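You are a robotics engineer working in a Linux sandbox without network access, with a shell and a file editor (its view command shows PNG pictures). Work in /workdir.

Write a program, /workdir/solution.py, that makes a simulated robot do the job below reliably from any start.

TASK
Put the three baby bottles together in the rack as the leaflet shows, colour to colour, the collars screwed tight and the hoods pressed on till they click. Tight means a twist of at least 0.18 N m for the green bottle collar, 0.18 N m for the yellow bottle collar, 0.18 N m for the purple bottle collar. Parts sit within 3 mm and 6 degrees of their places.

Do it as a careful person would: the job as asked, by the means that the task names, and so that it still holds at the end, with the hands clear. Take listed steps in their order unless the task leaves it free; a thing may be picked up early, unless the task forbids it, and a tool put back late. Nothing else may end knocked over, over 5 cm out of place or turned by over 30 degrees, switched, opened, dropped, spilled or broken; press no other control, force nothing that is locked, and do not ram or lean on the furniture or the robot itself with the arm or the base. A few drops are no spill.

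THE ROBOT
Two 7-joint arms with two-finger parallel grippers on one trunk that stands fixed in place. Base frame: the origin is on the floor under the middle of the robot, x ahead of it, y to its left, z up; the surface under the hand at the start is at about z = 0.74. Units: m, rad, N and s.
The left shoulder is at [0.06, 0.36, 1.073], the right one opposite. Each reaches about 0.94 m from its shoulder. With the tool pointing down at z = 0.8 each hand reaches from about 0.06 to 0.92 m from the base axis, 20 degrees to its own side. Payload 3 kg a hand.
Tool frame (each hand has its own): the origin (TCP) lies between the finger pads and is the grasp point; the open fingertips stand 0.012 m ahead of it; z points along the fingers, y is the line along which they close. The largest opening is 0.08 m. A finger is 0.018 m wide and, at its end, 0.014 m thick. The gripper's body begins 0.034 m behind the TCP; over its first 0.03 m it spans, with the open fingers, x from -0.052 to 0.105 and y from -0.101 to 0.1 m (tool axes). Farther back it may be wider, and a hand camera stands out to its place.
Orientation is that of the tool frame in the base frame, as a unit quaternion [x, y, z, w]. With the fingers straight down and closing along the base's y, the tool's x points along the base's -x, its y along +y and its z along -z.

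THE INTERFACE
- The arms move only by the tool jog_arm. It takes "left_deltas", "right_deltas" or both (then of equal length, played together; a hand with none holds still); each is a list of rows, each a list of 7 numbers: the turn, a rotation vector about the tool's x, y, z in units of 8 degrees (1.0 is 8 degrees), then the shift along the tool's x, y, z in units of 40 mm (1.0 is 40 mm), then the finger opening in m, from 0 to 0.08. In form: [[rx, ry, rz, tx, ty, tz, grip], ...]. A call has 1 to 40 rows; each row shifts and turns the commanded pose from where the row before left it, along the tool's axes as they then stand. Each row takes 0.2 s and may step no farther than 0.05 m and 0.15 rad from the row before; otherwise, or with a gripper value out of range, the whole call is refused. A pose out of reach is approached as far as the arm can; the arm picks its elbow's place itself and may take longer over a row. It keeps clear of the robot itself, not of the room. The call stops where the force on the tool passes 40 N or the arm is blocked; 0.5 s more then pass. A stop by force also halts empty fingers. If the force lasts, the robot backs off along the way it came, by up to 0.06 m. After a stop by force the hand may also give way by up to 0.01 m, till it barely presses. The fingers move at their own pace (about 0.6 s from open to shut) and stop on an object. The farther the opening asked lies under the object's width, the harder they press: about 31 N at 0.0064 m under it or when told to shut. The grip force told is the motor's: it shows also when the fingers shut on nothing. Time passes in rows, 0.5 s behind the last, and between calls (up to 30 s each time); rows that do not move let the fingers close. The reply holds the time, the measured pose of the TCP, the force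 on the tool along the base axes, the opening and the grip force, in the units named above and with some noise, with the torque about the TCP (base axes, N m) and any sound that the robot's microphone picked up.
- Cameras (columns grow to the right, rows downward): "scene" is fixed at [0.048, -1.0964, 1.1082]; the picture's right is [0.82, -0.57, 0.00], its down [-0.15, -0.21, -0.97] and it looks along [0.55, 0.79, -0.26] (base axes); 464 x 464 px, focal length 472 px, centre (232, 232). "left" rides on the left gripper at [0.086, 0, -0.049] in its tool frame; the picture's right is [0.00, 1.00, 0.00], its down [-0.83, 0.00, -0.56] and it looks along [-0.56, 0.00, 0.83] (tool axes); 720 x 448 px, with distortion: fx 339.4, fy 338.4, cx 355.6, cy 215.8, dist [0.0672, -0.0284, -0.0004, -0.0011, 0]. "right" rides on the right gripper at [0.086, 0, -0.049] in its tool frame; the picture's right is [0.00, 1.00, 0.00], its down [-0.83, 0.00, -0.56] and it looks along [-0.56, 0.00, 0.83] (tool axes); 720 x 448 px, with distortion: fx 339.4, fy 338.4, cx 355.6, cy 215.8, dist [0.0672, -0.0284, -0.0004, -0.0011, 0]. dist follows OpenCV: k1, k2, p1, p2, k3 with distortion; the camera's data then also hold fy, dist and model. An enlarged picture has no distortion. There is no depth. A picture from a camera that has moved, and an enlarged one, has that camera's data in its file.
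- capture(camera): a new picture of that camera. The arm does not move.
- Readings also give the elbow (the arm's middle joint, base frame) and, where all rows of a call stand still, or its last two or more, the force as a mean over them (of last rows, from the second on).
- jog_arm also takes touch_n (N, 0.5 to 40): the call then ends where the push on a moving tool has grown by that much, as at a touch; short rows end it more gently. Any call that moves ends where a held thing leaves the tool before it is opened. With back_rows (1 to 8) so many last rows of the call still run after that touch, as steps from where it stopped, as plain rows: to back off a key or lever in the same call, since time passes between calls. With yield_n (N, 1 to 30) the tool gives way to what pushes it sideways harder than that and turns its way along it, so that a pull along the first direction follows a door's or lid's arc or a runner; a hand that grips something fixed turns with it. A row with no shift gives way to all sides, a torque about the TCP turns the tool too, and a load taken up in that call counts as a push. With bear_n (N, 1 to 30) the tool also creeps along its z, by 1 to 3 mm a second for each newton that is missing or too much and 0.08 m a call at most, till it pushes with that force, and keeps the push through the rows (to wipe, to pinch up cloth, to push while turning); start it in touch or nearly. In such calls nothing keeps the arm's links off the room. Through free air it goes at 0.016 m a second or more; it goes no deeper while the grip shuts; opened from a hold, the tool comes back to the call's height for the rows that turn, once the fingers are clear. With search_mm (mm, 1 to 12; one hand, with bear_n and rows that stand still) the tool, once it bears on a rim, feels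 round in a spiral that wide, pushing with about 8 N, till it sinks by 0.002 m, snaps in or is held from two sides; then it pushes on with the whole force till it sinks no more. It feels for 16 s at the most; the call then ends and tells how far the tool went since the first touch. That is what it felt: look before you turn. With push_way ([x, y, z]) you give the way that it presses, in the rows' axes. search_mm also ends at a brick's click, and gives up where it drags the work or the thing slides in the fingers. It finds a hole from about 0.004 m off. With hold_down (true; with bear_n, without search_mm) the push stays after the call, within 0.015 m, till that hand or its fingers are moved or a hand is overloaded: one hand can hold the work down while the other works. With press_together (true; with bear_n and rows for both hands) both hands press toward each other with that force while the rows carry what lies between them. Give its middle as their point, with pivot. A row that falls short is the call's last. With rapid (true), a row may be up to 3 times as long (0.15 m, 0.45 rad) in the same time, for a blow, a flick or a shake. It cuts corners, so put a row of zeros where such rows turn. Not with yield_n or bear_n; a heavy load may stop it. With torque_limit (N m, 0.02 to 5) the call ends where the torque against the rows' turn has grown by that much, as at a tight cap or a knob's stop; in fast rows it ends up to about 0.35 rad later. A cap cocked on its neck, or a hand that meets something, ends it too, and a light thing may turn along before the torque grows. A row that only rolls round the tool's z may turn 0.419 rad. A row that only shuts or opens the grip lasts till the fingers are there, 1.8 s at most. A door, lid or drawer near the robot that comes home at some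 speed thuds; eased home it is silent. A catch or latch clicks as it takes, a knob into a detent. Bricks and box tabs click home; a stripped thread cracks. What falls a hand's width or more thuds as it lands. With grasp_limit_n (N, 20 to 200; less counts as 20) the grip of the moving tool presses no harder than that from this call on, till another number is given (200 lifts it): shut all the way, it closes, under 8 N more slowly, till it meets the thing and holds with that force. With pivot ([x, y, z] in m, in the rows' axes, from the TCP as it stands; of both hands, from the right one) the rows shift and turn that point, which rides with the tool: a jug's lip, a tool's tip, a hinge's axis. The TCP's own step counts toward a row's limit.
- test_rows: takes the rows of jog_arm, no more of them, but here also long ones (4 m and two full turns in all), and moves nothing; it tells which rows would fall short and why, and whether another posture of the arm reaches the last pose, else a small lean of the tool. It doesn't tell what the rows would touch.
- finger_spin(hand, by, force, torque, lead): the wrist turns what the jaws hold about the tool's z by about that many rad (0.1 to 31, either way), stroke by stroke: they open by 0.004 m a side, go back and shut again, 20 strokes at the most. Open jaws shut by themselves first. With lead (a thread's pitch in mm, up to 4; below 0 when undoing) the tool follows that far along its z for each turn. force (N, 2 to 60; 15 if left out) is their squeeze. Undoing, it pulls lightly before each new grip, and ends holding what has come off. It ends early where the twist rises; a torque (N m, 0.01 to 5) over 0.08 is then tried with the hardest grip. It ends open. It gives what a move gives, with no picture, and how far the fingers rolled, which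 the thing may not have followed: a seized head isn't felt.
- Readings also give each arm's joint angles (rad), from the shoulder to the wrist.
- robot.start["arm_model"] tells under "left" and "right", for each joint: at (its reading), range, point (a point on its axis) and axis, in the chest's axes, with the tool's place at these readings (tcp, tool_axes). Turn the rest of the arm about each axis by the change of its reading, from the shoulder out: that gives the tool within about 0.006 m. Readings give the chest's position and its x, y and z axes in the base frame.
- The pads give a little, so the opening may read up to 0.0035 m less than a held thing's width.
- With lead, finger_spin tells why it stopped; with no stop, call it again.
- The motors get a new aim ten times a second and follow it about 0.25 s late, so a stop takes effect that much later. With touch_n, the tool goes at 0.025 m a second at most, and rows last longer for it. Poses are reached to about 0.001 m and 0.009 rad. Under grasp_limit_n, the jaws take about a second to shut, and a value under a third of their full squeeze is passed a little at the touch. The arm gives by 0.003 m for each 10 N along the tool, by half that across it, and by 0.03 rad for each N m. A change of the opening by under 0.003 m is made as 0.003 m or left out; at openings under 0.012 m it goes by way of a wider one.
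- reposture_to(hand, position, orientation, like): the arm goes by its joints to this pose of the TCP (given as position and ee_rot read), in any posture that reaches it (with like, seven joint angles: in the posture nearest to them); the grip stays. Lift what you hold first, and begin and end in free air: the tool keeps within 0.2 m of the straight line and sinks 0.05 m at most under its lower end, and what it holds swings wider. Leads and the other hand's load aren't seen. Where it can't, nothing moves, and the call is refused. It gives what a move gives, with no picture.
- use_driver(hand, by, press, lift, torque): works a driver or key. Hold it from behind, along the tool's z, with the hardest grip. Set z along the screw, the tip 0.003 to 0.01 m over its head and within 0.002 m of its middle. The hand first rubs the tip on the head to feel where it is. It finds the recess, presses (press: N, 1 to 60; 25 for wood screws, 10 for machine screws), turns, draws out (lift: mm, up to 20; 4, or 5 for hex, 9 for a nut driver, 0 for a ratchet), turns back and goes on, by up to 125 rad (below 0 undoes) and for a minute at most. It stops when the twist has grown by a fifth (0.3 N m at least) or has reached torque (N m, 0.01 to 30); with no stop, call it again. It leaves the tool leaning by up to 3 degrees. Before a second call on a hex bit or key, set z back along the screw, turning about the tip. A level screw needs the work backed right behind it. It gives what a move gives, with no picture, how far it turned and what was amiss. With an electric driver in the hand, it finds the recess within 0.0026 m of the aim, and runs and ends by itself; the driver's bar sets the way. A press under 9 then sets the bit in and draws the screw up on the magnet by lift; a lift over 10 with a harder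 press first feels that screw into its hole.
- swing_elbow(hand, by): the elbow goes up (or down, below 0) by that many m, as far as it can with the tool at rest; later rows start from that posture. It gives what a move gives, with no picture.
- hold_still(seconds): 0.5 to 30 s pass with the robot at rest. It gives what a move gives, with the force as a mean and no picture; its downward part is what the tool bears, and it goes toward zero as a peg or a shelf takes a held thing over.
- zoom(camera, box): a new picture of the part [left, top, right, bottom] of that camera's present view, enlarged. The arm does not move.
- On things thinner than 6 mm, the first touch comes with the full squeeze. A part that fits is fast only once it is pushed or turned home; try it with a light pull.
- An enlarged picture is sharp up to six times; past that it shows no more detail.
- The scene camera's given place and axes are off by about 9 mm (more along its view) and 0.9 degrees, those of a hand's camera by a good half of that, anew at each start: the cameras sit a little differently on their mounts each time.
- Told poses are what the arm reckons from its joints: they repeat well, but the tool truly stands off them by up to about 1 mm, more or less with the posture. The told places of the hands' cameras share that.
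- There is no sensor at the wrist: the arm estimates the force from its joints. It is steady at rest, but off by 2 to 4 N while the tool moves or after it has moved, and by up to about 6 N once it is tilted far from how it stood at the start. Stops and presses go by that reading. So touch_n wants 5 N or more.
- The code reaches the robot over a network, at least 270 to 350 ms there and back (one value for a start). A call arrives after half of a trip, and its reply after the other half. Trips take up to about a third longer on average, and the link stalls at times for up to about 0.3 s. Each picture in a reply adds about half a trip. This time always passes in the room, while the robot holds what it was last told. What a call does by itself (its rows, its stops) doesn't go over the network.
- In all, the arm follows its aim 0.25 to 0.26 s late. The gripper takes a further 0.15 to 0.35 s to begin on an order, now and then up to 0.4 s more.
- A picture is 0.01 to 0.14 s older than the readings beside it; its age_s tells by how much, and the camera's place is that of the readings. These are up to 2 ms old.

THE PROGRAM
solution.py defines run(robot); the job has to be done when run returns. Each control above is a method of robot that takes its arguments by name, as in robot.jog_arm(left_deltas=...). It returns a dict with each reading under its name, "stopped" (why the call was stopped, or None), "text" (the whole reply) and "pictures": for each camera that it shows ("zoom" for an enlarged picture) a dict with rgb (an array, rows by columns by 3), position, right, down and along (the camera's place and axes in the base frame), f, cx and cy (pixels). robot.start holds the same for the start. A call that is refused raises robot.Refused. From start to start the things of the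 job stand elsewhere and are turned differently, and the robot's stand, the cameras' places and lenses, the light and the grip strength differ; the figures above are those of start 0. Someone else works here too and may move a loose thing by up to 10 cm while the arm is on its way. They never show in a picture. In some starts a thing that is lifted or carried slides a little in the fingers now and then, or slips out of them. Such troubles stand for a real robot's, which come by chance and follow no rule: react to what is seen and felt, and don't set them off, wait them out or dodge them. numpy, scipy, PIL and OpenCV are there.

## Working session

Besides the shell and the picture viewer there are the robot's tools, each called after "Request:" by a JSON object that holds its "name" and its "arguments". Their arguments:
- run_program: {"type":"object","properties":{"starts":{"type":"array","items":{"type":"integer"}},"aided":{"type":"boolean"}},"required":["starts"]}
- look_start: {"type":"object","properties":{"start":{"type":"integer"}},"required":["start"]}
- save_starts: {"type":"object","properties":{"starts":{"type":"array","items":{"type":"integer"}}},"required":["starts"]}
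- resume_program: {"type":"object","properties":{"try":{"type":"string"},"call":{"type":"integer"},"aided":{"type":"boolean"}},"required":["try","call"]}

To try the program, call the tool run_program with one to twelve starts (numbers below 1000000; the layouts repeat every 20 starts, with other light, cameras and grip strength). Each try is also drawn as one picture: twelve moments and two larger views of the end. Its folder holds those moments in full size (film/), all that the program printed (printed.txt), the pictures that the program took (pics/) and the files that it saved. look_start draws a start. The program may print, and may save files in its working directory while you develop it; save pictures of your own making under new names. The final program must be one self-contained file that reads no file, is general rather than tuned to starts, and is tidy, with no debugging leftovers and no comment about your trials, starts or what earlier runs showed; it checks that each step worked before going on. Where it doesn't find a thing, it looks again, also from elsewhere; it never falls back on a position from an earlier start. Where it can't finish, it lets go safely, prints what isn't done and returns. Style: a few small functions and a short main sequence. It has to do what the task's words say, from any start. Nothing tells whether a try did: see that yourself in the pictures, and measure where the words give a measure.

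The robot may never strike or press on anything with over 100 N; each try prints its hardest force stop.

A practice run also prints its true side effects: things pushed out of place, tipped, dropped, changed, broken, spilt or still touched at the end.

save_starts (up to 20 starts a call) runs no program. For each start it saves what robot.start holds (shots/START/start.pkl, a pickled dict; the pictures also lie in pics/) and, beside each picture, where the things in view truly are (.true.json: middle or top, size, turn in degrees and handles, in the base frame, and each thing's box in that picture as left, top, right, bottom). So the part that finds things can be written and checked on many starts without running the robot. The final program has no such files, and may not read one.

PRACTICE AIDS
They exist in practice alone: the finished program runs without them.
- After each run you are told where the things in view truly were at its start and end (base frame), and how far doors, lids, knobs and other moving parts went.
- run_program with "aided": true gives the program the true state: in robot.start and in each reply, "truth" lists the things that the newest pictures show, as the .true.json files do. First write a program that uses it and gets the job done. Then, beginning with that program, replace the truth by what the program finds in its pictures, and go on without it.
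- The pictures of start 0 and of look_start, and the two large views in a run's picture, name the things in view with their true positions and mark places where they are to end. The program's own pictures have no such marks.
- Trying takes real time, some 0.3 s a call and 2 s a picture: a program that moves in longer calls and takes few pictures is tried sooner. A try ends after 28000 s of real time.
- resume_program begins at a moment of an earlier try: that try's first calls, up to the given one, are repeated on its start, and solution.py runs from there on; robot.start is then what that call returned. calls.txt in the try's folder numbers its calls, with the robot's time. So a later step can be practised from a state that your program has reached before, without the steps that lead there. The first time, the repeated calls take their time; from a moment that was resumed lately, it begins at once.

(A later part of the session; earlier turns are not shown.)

```bash
cd /workdir && cat src/10_head.py src/20_shapes.py src/30_views.py
```

```text
"""Assemble three baby bottles in their rack, in the order of the leaflet.

The hand cameras find every part by its colour and outline. The hand nearer to
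the rack does all the fitting; the other one passes over what is out of its reach.
Lengths are in m and angles in rad, except in the drawings, which are in mm.
"""
from dataclasses import dataclass, field
from functools import cache
from itertools import permutations, product

import cv2
import numpy as np
from scipy.ndimage import gaussian_filter1d
from scipy.spatial.transform import Rotation

MM, DEG = 0.001, np.pi / 180
TABLE = 0.74
COLOURS = ("green", "yellow", "purple")


# ---------------------------------------------------------------- geometry

def shift(x=0.0, y=0.0, z=0.0):
    pose = np.eye(4)
    pose[:3, 3] = x, y, z
    return pose


def turn(x=0.0, y=0.0, z=0.0):
    pose = np.eye(4)
    pose[:3, :3] = Rotation.from_rotvec([x, y, z]).as_matrix()
    return pose


def moved(pose, points):
    return np.asarray(points) @ pose[:3, :3].T + pose[:3, 3]


def heading(vector):
    return np.arctan2(vector[1], vector[0])


def wrapped(angle, period=2 * np.pi):
    return (angle + period / 2) % period - period / 2


def ramp(value, zero, one):
    return np.clip((value - zero) / (one - zero), 0, 1)


# ---------------------------------------------------------------- drawings (mm)
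# A shape is a list of (paint, convex pieces); paint None is the thing's own colour.
# A piece of four corners is a patch, seen only from the side where they run anticlockwise.

def round_piece(*circles, sides=32, y=0.0):
    """Convex body of revolution through (radius, height) circles."""
    angles = np.linspace(0, 2 * np.pi, sides, endpoint=False)
    return np.array([[r * np.cos(a), y + r * np.sin(a), z] for r, z in circles for a in angles]) * MM


def box(xs, ys, zs):
    return np.array(list(product(xs, ys, zs))) * MM


def sectors(corners, count):
    """Pieces that sweep the (radius, height) corners once round the axis."""
    step = 2 * np.pi / count
    return [np.array([[r * np.cos(a), r * np.sin(a), z]
                      for a, order in ((k * step, -1), (k * step + step, 1)) for r, z in corners[::order]]) * MM
            for k in range(count)]


def handle_ring():
    legs = [[(25, 44), (25, 50), (40, 44), (42, 50)], [(37, 46), (42, 50), (46.5, 22), (52.5, 22)],
            [(46.5, 22), (52.5, 22), (44, 0), (50, 0)]]
    return sectors([(19, 44), (26, 44), (26, 50), (19, 50)], 24) + [
        np.array([[side * x, y, z] for x, z in leg for y in (-10, 10)]) * MM for leg in legs for side in (-1, 1)]


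HOLES = (-125, 0, 125)
SHAPES = {
    "bottle": [(None, sectors([(28.3, 66), (28.3, 82)], 32)),
               ("clear", [round_piece((25, 0), (28, 3), (28, 86), (22, 98)), round_piece((18, 98), (18, 118))])],
    "ring": [(None, handle_ring())],
    "straw": [(None, [round_piece((3.5, 0), (3.5, 60)), round_piece((3.5, 59.5), (15.2, 73.5), (15.2, 85.5)),
                      round_piece((18.3, 85.5), (18.3, 87.5)), round_piece((6, 87.5), (6, 99))])],
    "teat": [(None, [round_piece((18.3, 0), (18.3, 2)), round_piece((14.4, 2), (14.4, 12), (5.6, 23)),
                     round_piece((5, 23), (6, 33), (4.5, 36.5), (1, 38))])],
    "collar": [(None, [round_piece((24, 0), (24, 12)), round_piece((21.5, 12), (21.5, 19), (20.5, 20))])],
    "hood": [(None, [round_piece((24, 0), (23, 32), (18, 40), (10, 48))])],
    "rack": [("wood", [box((-53.5, 42.5), (-180, 180), (0, 30))]),
             ("hole", [round_piece((28.8, 30), y=y) for y in HOLES])],
    "stand": [("white", [box((-28, 28), (-80, 80), (0, 40))])],
    "leaflet": [("print", [np.vstack([box((x, x + 3), (-210, 210), (x * 1.73,)) for x in (foot, foot + 15)])
                           for foot in range(0, 150, 15)])],
}
MIDDLE = {"bottle": 59, "ring": 25, "straw": 49.5, "teat": 19, "collar": 10, "hood": 24}
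# Ways to rest on the table, as turns about the part's x and y in degrees.
RESTS = {"bottle": [(0, 0), (0, 90)], "ring": [(0, 0), (0, 180), (70, 0)], "straw": [(0, 80), (0, 50)],
         "teat": [(0, 0), (0, 112)], "collar": [(0, 0), (0, 180), (0, 90)], "hood": [(0, 0), (0, 92)]}


def finger_pieces(opening):
    """The two fingers in the tool frame."""
    section = [(0, 12), (0, -6), (14, 12), (27, -21), (27, -34), (11, -34)]
    return [np.array([[x, side * (opening / 2 / MM + y), z] for y, z in section for x in (-10, 10)]) * MM
            for side in (-1, 1)]


@dataclass(eq=False)
class Thing:
    kind: str
    colour: str = None
    pose: np.ndarray = field(default_factory=shift)

    def __str__(self):
        return f"{self.colour} {self.kind}"

    def corners(self):
        return moved(self.pose, np.vstack([piece for _, pieces in SHAPES[self.kind] for piece in pieces]))

    def middle(self):
        return moved(self.pose, [0, 0, MIDDLE.get(self.kind, 0) * MM])

    def upright(self):
        return self.pose[2, 2] > np.cos(10 * DEG)


# ---------------------------------------------------------------- pictures

def paint_maps(rgb):
    """For each paint, how surely each pixel shows it (0 to 1)."""
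    level = np.log(rgb + 8)
    red, blue = level[..., 0] - level[..., 1], level[..., 2] - level[..., 1]
    brown = (red > 0.08) & (red < 0.4) & (blue > -0.3) & (blue < -0.08)
    table = np.median(rgb[brown] if brown.mean() > 0.01 else rgb.reshape(-1, 3), axis=0) + 1
    warmth = (rgb[..., 1] - rgb[..., 2] - table[1] + table[2]) / table[1]
    maps = {"green": ramp(red, -0.03, -0.3) * ramp(blue, 0.05, -0.08),
            "yellow": ramp(blue, -0.45, -0.7) * ramp(red, -0.2, -0.05),
            "purple": ramp(blue, 0.1, 0.3) * ramp(red, -0.08, 0.04),
            "blue": ramp(red, -0.05, -0.3) * ramp(blue, -0.06, 0.04),
            "wood": ramp(warmth, 0.02, 0.22),
            "clear": ramp(blue - red - np.log((table[2] + 8) / (table[0] + 8)), 0.04, 0.26)}
    maps["beige"] = maps["wood"] * (1 - maps["yellow"]) * ramp(red, -0.05, 0.03)
    maps["white"] = ramp(blue - red, -0.25, -0.1) * ramp(rgb[..., 2] / table[2], 1.1, 1.6)
    maps["print"] = np.maximum.reduce([maps[name] for name in ("white", "wood", "green", "purple")])
    maps["hole"] = 1 - maps["wood"]
    return {name: image.astype(np.float32) for name, image in maps.items()}


class View:
    """One undistorted picture of a hand camera. `eye.pose` is how that camera sits on its mount."""

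    def __init__(self, picture, eye, tool, opening):
        self.eye, self.f, self.centre = eye, picture["f"], np.array([picture["cx"], picture["cy"]]) - 0.5
        lens = np.array([[self.f, 0, self.centre[0]], [0, self.f, self.centre[1]], [0, 0, 1]])
        real = lens.copy()
        real[1, 1] = picture.get("fy", self.f)
        rgb = cv2.GaussianBlur(np.asarray(picture["rgb"], np.float32), (0, 0), 0.7)
        self.shape = rgb.shape[:2]
        grid = cv2.initUndistortRectifyMap(real, np.array(picture.get("dist", np.zeros(5)), float), None, lens,
                                           self.shape[::-1], cv2.CV_32FC1)
        rgb = cv2.remap(rgb, *grid, cv2.INTER_LINEAR, borderMode=cv2.BORDER_REPLICATE)
        self.paint, self.tones = paint_maps(rgb), rgb @ np.float32([[1, 0, 0.05], [-1, -1, 0.05], [0, 1, 0.05]])
        self.told = shift(*picture["position"])
        axes = np.column_stack([picture[name] for name in ("right", "down", "along")])
        self.told[:3, :3] = Rotation.from_matrix(axes).as_matrix()
        inside = cv2.remap(np.ones(self.shape, np.float32), *grid, cv2.INTER_LINEAR) > 0.99
        fingers = self.silhouette(finger_pieces(opening), tool)[0]
        self.open = (inside & (cv2.dilate(fingers, np.ones((eye.blur, eye.blur))) == 0)).astype(np.float32)

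    def camera(self):
        return self.told @ self.eye.pose

    def project(self, points):
        """Pixels and depths of points of the base frame."""
        camera = self.camera()
        local = (points - camera[:3, 3]) @ camera[:3, :3]
        depth = local[..., 2]
        return self.centre + self.f * local[..., :2] / np.maximum(depth, 0.02)[..., None], depth

    def point_at(self, pixel, height):
        """Where the ray through a pixel comes down to a height."""
        camera = self.camera()
        ray = camera[:3, :3] @ [*((pixel - self.centre) / self.f), 1]
        return camera[:3, 3] + ray * (height - camera[2, 3]) / min(ray[2], -0.05)

    @staticmethod
    def sample(image, pixels):
        pixels = pixels.astype(np.float32)
        return cv2.remap(image, pixels[..., 0], pixels[..., 1], cv2.INTER_LINEAR)

    def silhouette(self, pieces, pose):
        """Mask of some pieces, and the corners (base frame) round the outline of each."""
        points = moved(pose, np.vstack(pieces))
        pixels, depth = self.project(points)
        mask, loops, end = np.zeros(self.shape, np.uint8), [], 0
        for piece in pieces:
            start, end = end, end + len(piece)
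            flat = pixels[start:end].astype(np.float32)
            if depth[start:end].min() < 0.02 or (len(piece) == 4 and cv2.contourArea(flat, oriented=True) > 0):
                continue
            hull = cv2.convexHull(flat, returnPoints=False)[:, 0]
            cv2.fillConvexPoly(mask, np.round(flat[hull] * 16).astype(np.int32), 1, shift=4)
            loops.append(points[start + hull])
        return mask, loops

    def cover(self, thing, groups=slice(None)):
        return self.silhouette([p for _, pieces in SHAPES[thing.kind][groups] for p in pieces], thing.pose)[0]

    def outline(self, pieces, pose):
        """Points about 3 pixels apart along the outline, with their pixels and outward normals."""
        mask, loops = self.silhouette(pieces, pose)
        if not mask.any():
            return np.zeros((0, 3)), np.zeros((0, 2)), np.zeros((0, 2))
        first, second = np.vstack(loops), np.vstack([np.roll(loop, -1, axis=0) for loop in loops])
        along = self.project(second)[0] - self.project(first)[0]
        length = np.linalg.norm(along, axis=1) + 1e-6
        ends = np.cumsum(length)
        marks = np.arange(1e-3, ends[-1], 3.0)
        edge = np.searchsorted(ends, marks)
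        points = second[edge] + (first - second)[edge] * ((ends[edge] - marks) / length[edge])[:, None]
        pixels, normals = self.project(points)[0], along[edge, ::-1] * [1, -1] / length[edge, None]
        outer = self.sample(mask.astype(np.float32), (pixels + 2 * normals)[None])[0] < 0.4
        return points[outer], pixels[outer], normals[outer]

    def edges(self, thing, reach):
        """For the outline points in sight: point, normal, pixels out to the nearest edge and its strength.

        Also the share of the outline that is in sight."""
        steps, found, total = np.arange(-reach - 3, reach + 3.01, 0.25), [np.zeros((0, 7))], 1
        for paint, pieces in SHAPES[thing.kind]:
            points, pixels, normals = self.outline(pieces, thing.pose)
            total += len(points)
            if len(points):
                lines = pixels[:, None] + steps[:, None] * normals[:, None]
                profile = self.sample(self.paint[paint or thing.colour], lines)
                drop = -gaussian_filter1d(profile, 4, order=1, mode="nearest")[:, 12:-12] * 11
                best = np.argmax(drop * (1 - 0.3 * (steps[12:-12] / reach) ** 2), axis=1)
                strength = ramp(drop[np.arange(len(best)), best], 0.08, 0.45)
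                contrast = np.linalg.norm(gaussian_filter1d(self.sample(self.tones, lines), 3, 1, 1), axis=2)[:, 12:-12]
                best = np.argmax(contrast * (abs(np.arange(drop.shape[1]) - best[:, None]) <= 7), axis=1)
                clear = self.sample(self.open, lines[:, 8:-8:4]).min(axis=1) > 0.99
                found.append(np.column_stack([points, normals, steps[12 + best], strength])[clear])
        found = np.vstack(found)
        return found[:, :3], found[:, 3:5], found[:, 5], found[:, 6], len(found) / total

    def support(self, thing):
        """Share of the outline in sight that lies on an edge, and the share that is in sight."""
        _, _, offset, strength, seen = self.edges(thing, 3)
        return (np.mean(strength * ramp(abs(offset), 2.5, 1.25)) if seen else 0.0), seen


@dataclass(eq=False)
class Eye:
    pose: np.ndarray = field(default_factory=shift)
    blur: int = 41  # pixels by which the fingers may show off their drawing


def fit(views, unknowns, reaches=(8, 5, 3, 2)):
    """Move things and camera mounts until the outlines lie on the edges of the pictures.

    unknowns maps each to (frame, spread): it may shift along and turn about the axes
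    of that frame by about the six spreads. The frame of a mount is the camera's own."""
    slot = {item: slice(6 * k, 6 * k + 6) for k, item in enumerate(unknowns)}
    spread = np.concatenate([spread for _, spread in unknowns.values()])
    begin, change = {item: item.pose for item in unknowns}, np.zeros(len(spread))

    def leverage(frame, points, pull):
        return np.hstack([pull @ frame[:3, :3], np.cross(points - frame[:3, 3], pull) @ frame[:3, :3]])

    for reach in np.repeat(reaches, 2):
        normal, right = np.eye(len(spread)), -change.copy()
        for view, thing in product(views, [item for item in unknowns if isinstance(item, Thing)]):
            points, normals, offset, strength, _ = view.edges(thing, reach)
            camera, (pixels, depth) = view.camera(), view.project(points)
            slope = np.column_stack([normals * view.f, -np.sum(normals * (pixels - view.centre), axis=1)])
            pull = slope / depth[:, None] @ camera[:3, :3].T
            rows = np.zeros((len(points), len(spread)))
            rows[:, slot[thing]] = leverage(unknowns[thing][0], points, pull)
            if view.eye in slot:
                rows[:, slot[view.eye]] = -leverage(camera, points, pull)
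            rows *= spread
            weighted = rows.T * (0.25 * strength / (1 + (2 * offset / reach) ** 2))
            normal += weighted @ rows
            right += weighted @ offset
        change += np.linalg.solve(normal, right)
        for item, (frame, _) in unknowns.items():
            step = (change * spread)[slot[item]]
            step = shift(*step[:3]) @ turn(*step[3:])
            item.pose = begin[item] @ step if frame is None else frame @ step @ np.linalg.inv(frame) @ begin[item]
```

```bash
cd /workdir && cat src/40_find.py src/50_arm.py
```

```text
# ---------------------------------------------------------------- finding things

MOUNT_SPREAD = np.array([5 * MM, 5 * MM, 8 * MM] + [0.6 * DEG] * 3)
WORK_AREA = (0.2, -0.95), (1.05, 0.95)
# The plan by which each fixture is found: its height, front, back (None if hidden) and half length in mm.
FIXTURES = {"rack": (30, -53.5, 42.5, 180), "leaflet": (0, 0, None, 210), "stand": (40, -28, 28, 80)}
PARTS = [(kind, colour) for kind in ("bottle", "ring", "collar", "hood") for colour in COLOURS]
PARTS += [("straw", "blue"), ("teat", "beige")] * 3


def on_table(thing):
    """The freedom of a thing that rests on the table, for fit()."""
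    lean = thing.kind == "straw" or (thing.kind == "ring" and abs(thing.pose[2, 2]) < 0.9)
    spins = thing.kind not in MIDDLE or thing.kind == "ring" or abs(thing.pose[2, 2]) < 0.9
    frame = shift(*thing.middle()) @ turn(z=heading(thing.pose[:3, 2]))
    return frame, np.array([0.03, 0.03, lean * 2 * MM, 0, lean * 4 * DEG, spins * 20 * DEG])


def find_fixture(kind, views, known):
    """Match a fixture to the plan that the pictures give at its height. All stand near the first one."""
    height, front, back, half = FIXTURES[kind]
    cell = 4
    xs, ys = (np.arange(low, high + 0.1, cell * MM) for low, high in zip(*WORK_AREA))
    grid = np.stack(np.meshgrid(xs, ys, TABLE + height * MM, indexing="ij"), axis=-1)[:, :, 0]
    count, total = np.zeros((2, *grid.shape[:2]), np.float32)
    for view in views:
        pixels, sight = view.project(grid)[0], view.open.copy()
        for thing in known:
            sight[view.cover(thing) > 0] = 0
        count += view.sample(sight, pixels)
        total += view.sample(sight * view.paint[SHAPES[kind][0][0]], pixels)
    near = np.linalg.norm(grid - known[0].middle(), axis=-1) < 0.5 if known else 1
    plan, matches, (x, y) = total / (count + 0.3), [], np.mgrid[-65:66, -65:66] * cell
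    for yaw in np.arange(-90, 90, 3) * DEG:
        across, along = x * np.cos(yaw) + y * np.sin(yaw), y * np.cos(yaw) - x * np.sin(yaw)
        beyond = np.maximum.reduce([front - across, across - (back or np.inf), abs(along) - half])
        band = (abs(beyond) < 25) & (across < (back or 25) + 25)
        inner, outer = band & (beyond < 0), band & (beyond > 0)
        match = near * cv2.filter2D(plan, -1, inner / inner.sum() - outer / outer.sum())
        best = np.unravel_index(match.argmax(), match.shape)
        matches.append((match[best], *grid[best][:2], yaw))
    score, x, y, yaw = max(matches)
    thing = Thing(kind, None, shift(x, y, TABLE) @ turn(z=yaw))
    fit(views, {thing: on_table(thing)}, (12, 8, 5))
    return thing, score


def blobs(view, paint, known):
    """Masks of the patches of one paint that no known thing accounts for. `known` may grow meanwhile."""
    mask = cv2.morphologyEx((view.paint[paint] * view.open > 0.5).astype(np.uint8), cv2.MORPH_OPEN, np.ones((3, 3)))
    tried = np.zeros_like(mask)
    while True:
        free = mask & ~tried
        for thing in known:
            if thing.colour == paint or paint == "beige" or thing.kind == "leaflet":
                free &= ~cv2.dilate(view.cover(thing), np.ones((7, 7)))
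        count, labels, stats, centres = cv2.connectedComponentsWithStats(free)
        for k in np.argsort(-stats[1:, cv2.CC_STAT_AREA]) + 1:
            place = view.point_at(centres[k], TABLE + 0.02)
            area = stats[k, cv2.CC_STAT_AREA] * (view.project(place)[1] / view.f / MM) ** 2
            if 250 < area < 9000 and np.all(place[:2] > WORK_AREA[0]) and np.all(place[:2] < WORK_AREA[1]):
                blob, before = (labels == k).astype(np.uint8), len(known)
                yield blob
                if len(known) > before:
                    break
                tried |= blob
        else:
            return


def centroid(mask):
    moments = cv2.moments(mask, True)
    return np.array([moments["m10"], moments["m01"]]) / max(moments["m00"], 1)


def guess(kind, colour, rest, view, blob):
    """The part in one way of resting, placed and turned to cover a blob best; and how well it does."""
    thing = Thing(kind, colour, turn(rest[0] * DEG, rest[1] * DEG))
    thing.pose = shift(*-thing.middle()[:2], TABLE - thing.corners()[:, 2].min()) @ thing.pose
    resting, aim, height, trials = thing.pose, centroid(blob), thing.middle()[2], []
    symmetric = rest in ((0, 0), (0, 180))
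    place, sight = view.point_at(aim, height), view.open.astype(np.uint8)
    for yaw in np.arange(0, 180 if symmetric else 360, 15) * DEG if kind == "ring" or not symmetric else (0, 0):
        for again in (True, False):
            thing.pose = shift(*place[:2]) @ turn(z=yaw) @ resting
            mask = view.cover(thing, slice(1)) & sight
            if again and mask.any():
                place = place + view.point_at(aim, height) - view.point_at(centroid(mask), height)
        trials.append((cv2.countNonZero(mask & blob) / cv2.countNonZero(mask | blob), thing.pose))
    overlap, thing.pose = max(trials, key=lambda trial: trial[0])
    return thing, overlap


def agreement(thing, views):
    """How well the best three pictures bear out a thing's outline."""
    scores = sorted((score * min(1, seen / 0.7) for score, seen in (view.support(thing) for view in views)
                     if seen > 0.4), reverse=True)
    return np.mean(scores[:3]) if scores else 0.0


def absent(thing, views):
    """Whether the pictures show the place of a thing without its colour."""
    shares = []
    for view in views:
        mask = view.cover(thing, slice(1)) * view.open
        if mask.sum() > 60:
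            shares.append(np.sum(mask * view.paint[thing.colour]) / mask.sum())
    return bool(shares) and max(shares) < 0.25


def identify(colour, blob, view, views, any_rest):
    """The part that explains a blob best, and its agreement with the pictures."""
    rated = [(0.0, None)]
    for kind in sorted({kind for kind, paint in PARTS if paint == colour}):
        for rest in RESTS[kind][:None if any_rest else 1]:
            thing, overlap = guess(kind, colour, rest, view, blob)
            if overlap > 0.35:
                fit([view], {thing: on_table(thing)}, (6, 3))
                fit(views, {thing: on_table(thing)}, (5, 2))
                rated.append((agreement(thing, views), thing))
    if DEBUG and len(rated)>1: print(colour, rated[1][1].middle().round(3), [(t.kind, float(round(t.pose[2,2],1)), float(round(s, 2))) for s, t in rated[1:]])
    return max(rated, key=lambda pair: pair[0])


def find_parts(wanted, views, known, sure, any_rest):
    """Look for the wanted (kind, colour) parts among what the known things don't account for."""
    wanted, things = list(wanted), list(known)
    for view, colour in product(views, sorted({colour for _, colour in wanted})):
        for blob in blobs(view, colour, things):
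            if all(paint != colour for _, paint in wanted):
                break
            score, thing = identify(colour, blob, view, views, any_rest)
            if score > sure and (thing.kind, colour) in wanted and all(
                    np.linalg.norm(thing.middle() - other.middle()) > 0.015 for other in things):
                things.append(thing)
                wanted.remove((thing.kind, colour))
    return things[len(known):]
DEBUG=0

# ---------------------------------------------------------------- the arms
# A stance is (x, y, z, yaw, tilt) of a tool whose jaws close level. At yaw 0 and tilt 0 the fingers
# point down with the camera on the robot's side; tilt swings them away from the camera.

UP = np.array([0, 0, 1.0, 0, 0])
HIGH = TABLE + 0.38  # above everything on the table
WIDE_OPEN = 0.08


class Trouble(Exception):
    """A step didn't work as it should."""


def tool_pose(stance):
    return shift(*stance[:3]) @ turn(z=stance[3]) @ turn(y=np.pi - stance[4])


def stance_of(tool, near_yaw):
    yaw = heading(tool[:3, 1]) - np.pi / 2
    return np.array([*tool[:3, 3], near_yaw + wrapped(yaw - near_yaw), np.arctan2(-tool[2, 0], -tool[2, 2])])


class Arm:
    def __init__(self, robot, name):
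        self.robot, self.name, self.side = robot, name, 1 if name == "left" else -1
        model = robot.start["arm_model"][name]
        self.shoulder, self.roll_range = np.add(robot.start["chest position"], model["point"][0]), model["range"][6]
        self.home = np.array([0.36, self.side * 0.58, HIGH, 0, 0])
        self.reply, self.opening, self.eye = robot.start, WIDE_OPEN, Eye()
        self.load = self.grip = None  # the thing held, and its pose in the tool frame

    def read(self, what):
        return np.array(self.reply[f"{self.name}_{what}"])

    def tool(self):
        return shift(*self.read("position")) @ turn(*Rotation.from_quat(self.read("ee_rot")).as_rotvec())

    def stance(self):
        tool = self.tool()
        return stance_of(tool, heading(tool[:3, 3] - self.shoulder) + self.side * self.read("joint angles")[6])

    def yaw_range(self, position):
        """Between which yaws the wrist can roll with the tool at a position."""
        rolls = np.sort(self.side * np.array(self.roll_range)) + [0.2, -0.2]
        return heading(position[:3] - self.shoulder) + rolls

    def slack(self, stance):
        """How far the arm is from the ends of its reach at a stance; below 0 if it is beyond them."""
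        tool = tool_pose(stance)
        flange = moved(tool, [0, 0, -0.207])
        along = (flange - self.shoulder) @ tool[:3, 2]
        wrist = np.hypot(along, np.sqrt(np.sum((flange - self.shoulder) ** 2) - along ** 2) - 0.088)
        low, high = self.yaw_range(flange)
        return min(0.715 - wrist, wrist - 0.2) if low < stance[3] < high else -1

    def rows(self, stances, step, spin):
        tool, last, rows = self.tool(), self.stance(), []
        for goal in stances:
            change = goal - last
            count = int(np.ceil(max(np.linalg.norm(change[:3]) / step, np.hypot(*change[3:]) / spin, 1)))
            for share in np.arange(1, count + 1) / count:
                after = tool_pose(last + share * change)
                row = np.linalg.inv(tool) @ after
                rows.append([*Rotation.from_matrix(row[:3, :3]).as_rotvec() / (8 * DEG), *row[:3, 3] / 0.04])
                tool = after
            last = goal
        return rows

    def deltas(self, rows):
        return {f"{self.name}_deltas": [[*map(float, row), float(self.opening)] for row in rows]}

    def reaches(self, *stances):
        return "fall short" not in self.robot.test_rows(**self.deltas(self.rows(stances, 0.2, 0.6)))["text"]

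    def jog(self, rows, **options):
        """Play rows; tells whether they ran to their end."""
        for first in range(0, len(rows), 40):
            self.reply = self.robot.jog_arm(**self.deltas(rows[first:first + 40]), **options)
            if self.load:
                self.load.pose = self.tool() @ self.grip
                if self.opening == 0 and self.read("gripper_width") < 0.003:
                    raise Trouble(f"the {self.load} left the fingers")
            if self.reply["stopped"]:
                return False
        return True

    def move(self, *stances):
        """Go through stances in free air."""
        for _ in range(3):
            if not self.jog(self.rows(stances, 0.045, 0.14)):
                raise Trouble(f"the {self.name} arm was stopped: {self.reply['stopped']}")
            error = self.stance() - stances[-1]
            if np.linalg.norm(error[:3]) < 3 * MM and np.hypot(*error[3:]) < 0.8 * DEG:
                return
            stances = stances[-1:]
        raise Trouble(f"the {self.name} arm fell short")

    def nudge(self, vector, step=0.02, **options):
        """Shift the tool by a vector of the base frame."""
        count = int(np.ceil(max(np.linalg.norm(vector) / step, 1)))
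        return self.jog([[0, 0, 0, *np.dot(vector, self.tool()[:3, :3]) / count / 0.04]] * count, **options)

    def roll(self, angle, step=0.4, **options):
        """Turn the tool about its own axis, clockwise as seen from above."""
        count = int(np.ceil(max(abs(angle) / step, 1)))
        return self.jog([[0, 0, angle / count / (8 * DEG), 0, 0, 0]] * count, **options)

    def wait(self, rows=1, **options):
        return self.jog([[0] * 6] * rows, **options)

    def ease_off(self):
        """Rise until the tool no longer pushes down."""
        for _ in range(5):
            push = self.read("ft_force")[2]
            if push > 4:
                self.nudge([0, 0, push / 2800])

    def shut(self, squeeze):
        """Close the jaws; tells how wide they stay."""
        self.opening = 0
        self.wait(grasp_limit_n=squeeze)
        return float(self.read("gripper_width"))

    def open(self, opening):
        self.load, self.opening = None, opening
        self.wait()

    def look(self):
        picture = self.robot.capture(camera=self.name)["pictures"][self.name]
        return View(picture, self.eye, self.tool(), float(self.read("gripper_width")))
```

```bash
cd /workdir && cat src/60_plan.py src/70_job.py
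```

```text
# ---------------------------------------------------------------- planning

@dataclass
class Handling:
    """In mm and N: where the pads take a part and how it goes on, by heights above the bottle's foot."""
    pads: float      # height of the pads' middle on the part
    widths: tuple    # between which the jaws stop on it
    opening: float   # of the jaws as they come and go
    squeeze: float
    lead: float      # height on the part of the rim that has to find its way
    entry: float     # the part's foot when that rim arrives
    seat: float      # the part's foot when it is in place


HANDLING = {"bottle": Handling(109, (32, 39), 60, 200, 0, 22, 0),
            "ring": Handling(47, (48, 53), 72, 200, 44, 74, 54),
            "straw": Handling(89.5, (4, 13), 48, 200, 73, 50, 32.5),
            "teat": Handling(13, (15, 30), 52, 20, 0, 131, 120),
            "collar": Handling(14, (40, 49), 66, 200, 0, 122, 111),
            "hood": Handling(22, (40, 49), 66, 20, 0, 124, 116)}
HOVER = 0.06
MARGINS = np.array([3, 6, 10, 16, 25]) * MM


@cache
def hand_points(opening):
    """Points on the faces of the hand that look along the fingers."""
    half = opening / 2 / MM
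    faces = [(-9, 9, half + 14, 12), (-10, 10, half + 19, -2), (-11, 11, half + 27, -16), (-19, 19, 101, -34),
             (-52, -30, 17, -45), (75, 110, 13, -49), (30, 75, 6, -68), (-45, 45, 100, -108), (-80, 80, 80, -170)]
    return np.vstack([box(np.linspace(x0, x1, int((x1 - x0) / cell) + 2), np.linspace(-y, y, int(2 * y / cell) + 2), (z,))
                      for x0, x1, y, z in faces for cell in [6 if z > -60 else 20]])


class Relief:
    """Height map of some things on the table, widened by each of the MARGINS."""
    CELL, CORNER, SIZE = 2.5 * MM, np.array([-0.05, -1.2]), (560, 960)

    def __init__(self, things):
        self.top = np.zeros(self.SIZE, np.float32)
        pieces = [moved(thing.pose, piece) for thing in things for _, group in SHAPES[thing.kind] for piece in group]
        for piece in sorted(pieces, key=lambda piece: piece[:, 2].max()):
            outline = cv2.convexHull(np.column_stack(self.cells(piece)[::-1]))
            cv2.fillConvexPoly(self.top, outline, float(piece[:, 2].max()))
        sizes = 2 * np.round(MARGINS / self.CELL).astype(int) + 1
        self.widened = [np.maximum(TABLE + 2 * MM, min(margin, 8 * MM) +
                                   cv2.dilate(self.top, cv2.getStructuringElement(cv2.MORPH_ELLIPSE, (size, size))))
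                        for margin, size in zip(MARGINS, sizes)]

    def cells(self, points):
        cells = np.round((points[:, :2] - self.CORNER) / self.CELL)
        return tuple(np.clip(cells, 0, np.subtract(self.SIZE, 1)).astype(np.int32).T)

    def depth(self, points, level=-1):
        """How deep points dip into the widened relief; below 0 if they are clear of it."""
        return np.max(self.widened[level][self.cells(points)] - points[:, 2])

    def clearance(self, stance, opening):
        """The widest margin that the hand keeps at a stance, and on its way straight down to it."""
        points = moved(tool_pose(stance), hand_points(opening))
        return max([0] + [margin for level, margin in enumerate(MARGINS) if self.depth(points, level) < 0])


def lean(grip):
    """The tilt of the tool at which a held part stands upright."""
    return np.arctan2(-grip[0, 2], -grip[2, 2])


def stance_with(point, place, yaw, tilt):
    """The stance that brings a point of the tool frame to a place."""
    return np.array([*(place - moved(tool_pose([0, 0, 0, yaw, tilt]), point)), yaw, tilt])


def grasps(thing):
    """Ways to take a part: the stance, its cost, and whether the part can go onto the bottle in that grip."""
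    standing, pads = abs(thing.pose[2, 2]) > 0.9, HANDLING[thing.kind].pads * MM
    if not standing:
        yaws = [(heading(thing.pose[:3, 2]) + half, 0) for half in (0, np.pi)]
    elif thing.kind == "ring":
        yaws = [(heading(thing.pose[:3, 0]) + half + skew * DEG, abs(skew) / 30)
                for half in (0, np.pi) for skew in (-30, -15, 0, 15, 30)]
    else:
        yaws = [(yaw, 0) for yaw in np.arange(0, 360, 15) * DEG]
    for (yaw, cost), tilt in product(yaws, np.array([0, -15, 15, -25, 25, -35, 35, -45]) * DEG):
        slant = lean(np.linalg.inv(tool_pose([0, 0, 0, yaw, tilt])) @ thing.pose)
        if thing.kind == "straw":
            if abs(slant) < 85 * DEG:
                knob = pads + 12 * MM * np.cos(slant) + 9 * MM * abs(np.sin(slant))
                yield (stance_with([0, 0, 0], moved(thing.pose, [0, 0, knob]), yaw, tilt),
                       abs(slant - 40 * DEG), abs(slant) < 58 * DEG)
            if abs(abs(slant) - 90 * DEG) < 50 * DEG:
                yield stance_with([0, 0, 9 * MM], moved(thing.pose, [0, 0, 44 * MM]), yaw, tilt), 1 + abs(tilt), False
        else:
            ready = (thing.upright() and tilt == 0) if standing else abs(slant) < 58 * DEG
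            yield stance_with([0, 0, 3 * MM], moved(thing.pose, [0, 0, pads]), yaw, tilt), cost + 2 * abs(tilt), ready


def ranked(arm, options, relief, opening):
    """Of (stance, cost) options, those that an arm reaches clear of the relief, the best first."""
    found = []
    for (stance, cost), turns in product(options, (-1, 0, 1)):
        stance = np.array([*stance[:3], wrapped(stance[3]) + 2 * np.pi * turns, stance[4]])
        slack = min(arm.slack(stance), arm.slack(stance + UP * HOVER))
        clearance = relief.clearance(stance, opening) if slack > 0 else 0
        if clearance:
            twist = abs(stance[3] - heading(stance[:3] - arm.shoulder))
            found.append((cost + 0.15 * twist + 8 * MM / clearance + 30 * max(0, 0.025 - slack), stance))
    return sorted(found, key=lambda option: option[0])


# ---------------------------------------------------------------- the table and what is on it

class Bench:
    """What is known about the table, and the moves that depend on it."""

    def __init__(self, robot):
        self.arms = [Arm(robot, name) for name in ("left", "right")]
        self.fitter = self.rack = self.safe_area = None
        self.fixtures, self.loose, self.fitted, self.seats = [], [], [], {}

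    def things(self):
        return self.fixtures + self.loose + self.fitted

    def missing(self):
        parts = list(PARTS)
        for thing in self.loose + self.fitted:
            parts.remove((thing.kind, thing.colour))
        return parts

    def relief(self, without=None):
        """The relief, without one thing and whatever it sits on."""
        return Relief([thing for thing in self.things() if thing is not without and not (
            without and thing in self.fitted and np.linalg.norm((thing.middle() - without.middle())[:2]) < 0.015)])

    def travel(self, arm, goal):
        """Go to a stance over the top of everything on the way, with the other arm out of the way."""
        for other in self.arms:
            if other is not arm and goal is not arm.home and np.linalg.norm(other.stance() - other.home) > 0.05:
                self.travel(other, other.home)
        start, points = arm.stance(), hand_points(WIDE_OPEN)
        if arm.load:
            points = np.vstack([points, Thing(arm.load.kind, None, arm.grip).corners()])
        relief = Relief([thing for thing in self.things() if thing is not arm.load])
        count = int(np.linalg.norm((goal - start) * [1, 1, 0, 0.1, 0.1]) / 0.015) + 2
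        height = max(start[2], goal[2], *(stance[2] + relief.depth(moved(tool_pose(stance), points)) + 0.012
                                          for stance in np.linspace(start, goal, count)))
        arm.move(start + UP * (height - start[2]), goal + UP * (height - goal[2]), goal)

    def look_from_above(self, arm, place, yaw):
        stance = np.array([place[0] - 0.1 * np.cos(yaw), place[1] - 0.1 * np.sin(yaw), HIGH, yaw, -15 * DEG])
        for _ in range(12):
            stance[3] = np.clip(stance[3], *arm.yaw_range(stance) + [0.3, -0.3])
            if arm.slack(stance) < 0.03:
                stance[:2] += 0.15 * (arm.shoulder[:2] + [0.45, 0] - stance[:2])
        self.travel(arm, stance)
        if arm.opening < WIDE_OPEN:
            arm.open(WIDE_OPEN)
        return arm.look()

    def fit_all(self, views, reaches):
        """Find how the cameras sit on their mounts, along with the places of all that they show."""
        unknowns = {thing: on_table(thing) for thing in self.things() if thing.kind != "leaflet"}
        fit(views, {**unknowns, **{view.eye: (None, MOUNT_SPREAD) for view in views}}, reaches)

    def find_rack(self, views):
        for spread in (0, 0.3, 0.55):
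            for arm in self.arms:
                views.append(self.look_from_above(arm, (0.6, arm.side * (0.08 + spread)), 0))
            rack, score = find_fixture("rack", views, [])
            if score > 0.4:
                return rack
        raise Trouble("the rack is nowhere to be seen")

    def survey(self):
        """Find the rack, the other fixtures and the parts."""
        for arm in self.arms:
            arm.move(arm.stance() + UP * max(0, HIGH - arm.stance()[2]))
        views = []
        centre = self.find_rack(views).middle()
        self.fitter = min(self.arms, key=lambda arm: np.linalg.norm(arm.shoulder - centre))
        for arm in sorted(self.arms, key=lambda arm: arm is self.fitter):
            for ahead, aside, yaw in ((-0.03, 0.36, 0), (0.1, 0.36, -80), (0.05, 0.33, 70)):
                views.append(self.look_from_above(arm, centre[:2] + [ahead, arm.side * aside], arm.side * yaw * DEG))
        for kind in FIXTURES:
            fixture, score = find_fixture(kind, views, self.fixtures)
            if score > 0.3 or kind == "rack":
                self.fixtures.append(fixture)
        self.rack = self.fixtures[0]
        for sure, any_rest in ((0.75, False), (0.7, False), (0.6, True)):
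            self.fit_all(views, (8, 5, 3))
            for arm in self.arms:
                arm.eye.blur = 17
            self.loose += find_parts(self.missing(), views, self.things(), sure, any_rest)
        self.fit_all(views, (3, 2))
        if self.missing():
            self.search()
        self.safe_area = cv2.convexHull(np.float32([thing.middle()[:2] for thing in self.things()]))

    def study_rack(self):
        """From close above the rack, refine the fitter's camera and tell each hole's colour by its tag."""
        arm, views, centre = self.fitter, [], self.rack.middle()
        low, high = arm.yaw_range(centre)
        for yaw in np.linspace(low + 0.15, high - 0.15, 4):
            self.travel(arm, np.array([*centre[:2], TABLE + 0.2, yaw, 0]))
            views.append(arm.look())

        def tag_score(choice):
            tags = moved(choice[0], box((-43,), HOLES, (30,)))
            return sum(view.sample(view.paint[colour] * view.open, view.project(tag[None, None])[0]).item()
                       for view in views for tag, colour in zip(tags, choice[1]))

        either_way = self.rack.pose, self.rack.pose @ shift(-11 * MM) @ turn(z=np.pi)
        self.rack.pose, colours = max(product(either_way, permutations(COLOURS)), key=tag_score)
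        if tag_score((self.rack.pose, colours)) < 4:
            raise Trouble("the rack's tags can't be read")
        self.fit_all(views, (8, 4, 2))
        arm.eye.blur = 9
        self.seats = {colour: self.rack.pose @ shift(0, y * MM, 8 * MM) for colour, y in zip(colours, HOLES)}

    def review(self, views, sure=0.8, any_rest=False):
        """Follow up parts that are missing or have been moved."""
        gone = [thing for thing in self.loose if absent(thing, views)]
        wanted = self.missing() + [(thing.kind, thing.colour) for thing in self.loose]
        for new in find_parts(wanted, views, [thing for thing in self.things() if thing not in gone], sure, any_rest):
            twins = [thing for thing in self.loose if (thing.kind, thing.colour) == (new.kind, new.colour)
                     and np.linalg.norm(thing.middle() - new.middle()) < 0.14]
            if (new.kind, new.colour) in self.missing():
                self.loose.append(new)
            elif twins:
                min(twins, key=lambda thing: (thing not in gone, np.linalg.norm(thing.middle() - new.middle()))).pose = new.pose

    def search(self, near=None):
        """Look for missing parts from above: where one was last seen, then all over the table."""
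        centre = self.rack.middle()[:2]
        places = [] if near is None else [near[:2]]
        places += [centre + offset for offset in ((-0.15, 0), (-0.1, -0.45), (0.15, -0.4), (0.15, 0.4), (-0.1, 0.4))]
        for place in places:
            arm = min(self.arms, key=lambda arm: np.linalg.norm(arm.shoulder[:2] - place) - 0.15 * (arm is self.fitter))
            ahead = heading(place - arm.shoulder[:2])
            views = [self.look_from_above(arm, place, ahead + angle * DEG) for angle in (45, -45)]
            for sure in (0.8, 0.6):
                self.review(views, sure, any_rest=True)
                if not self.missing():
                    return
```

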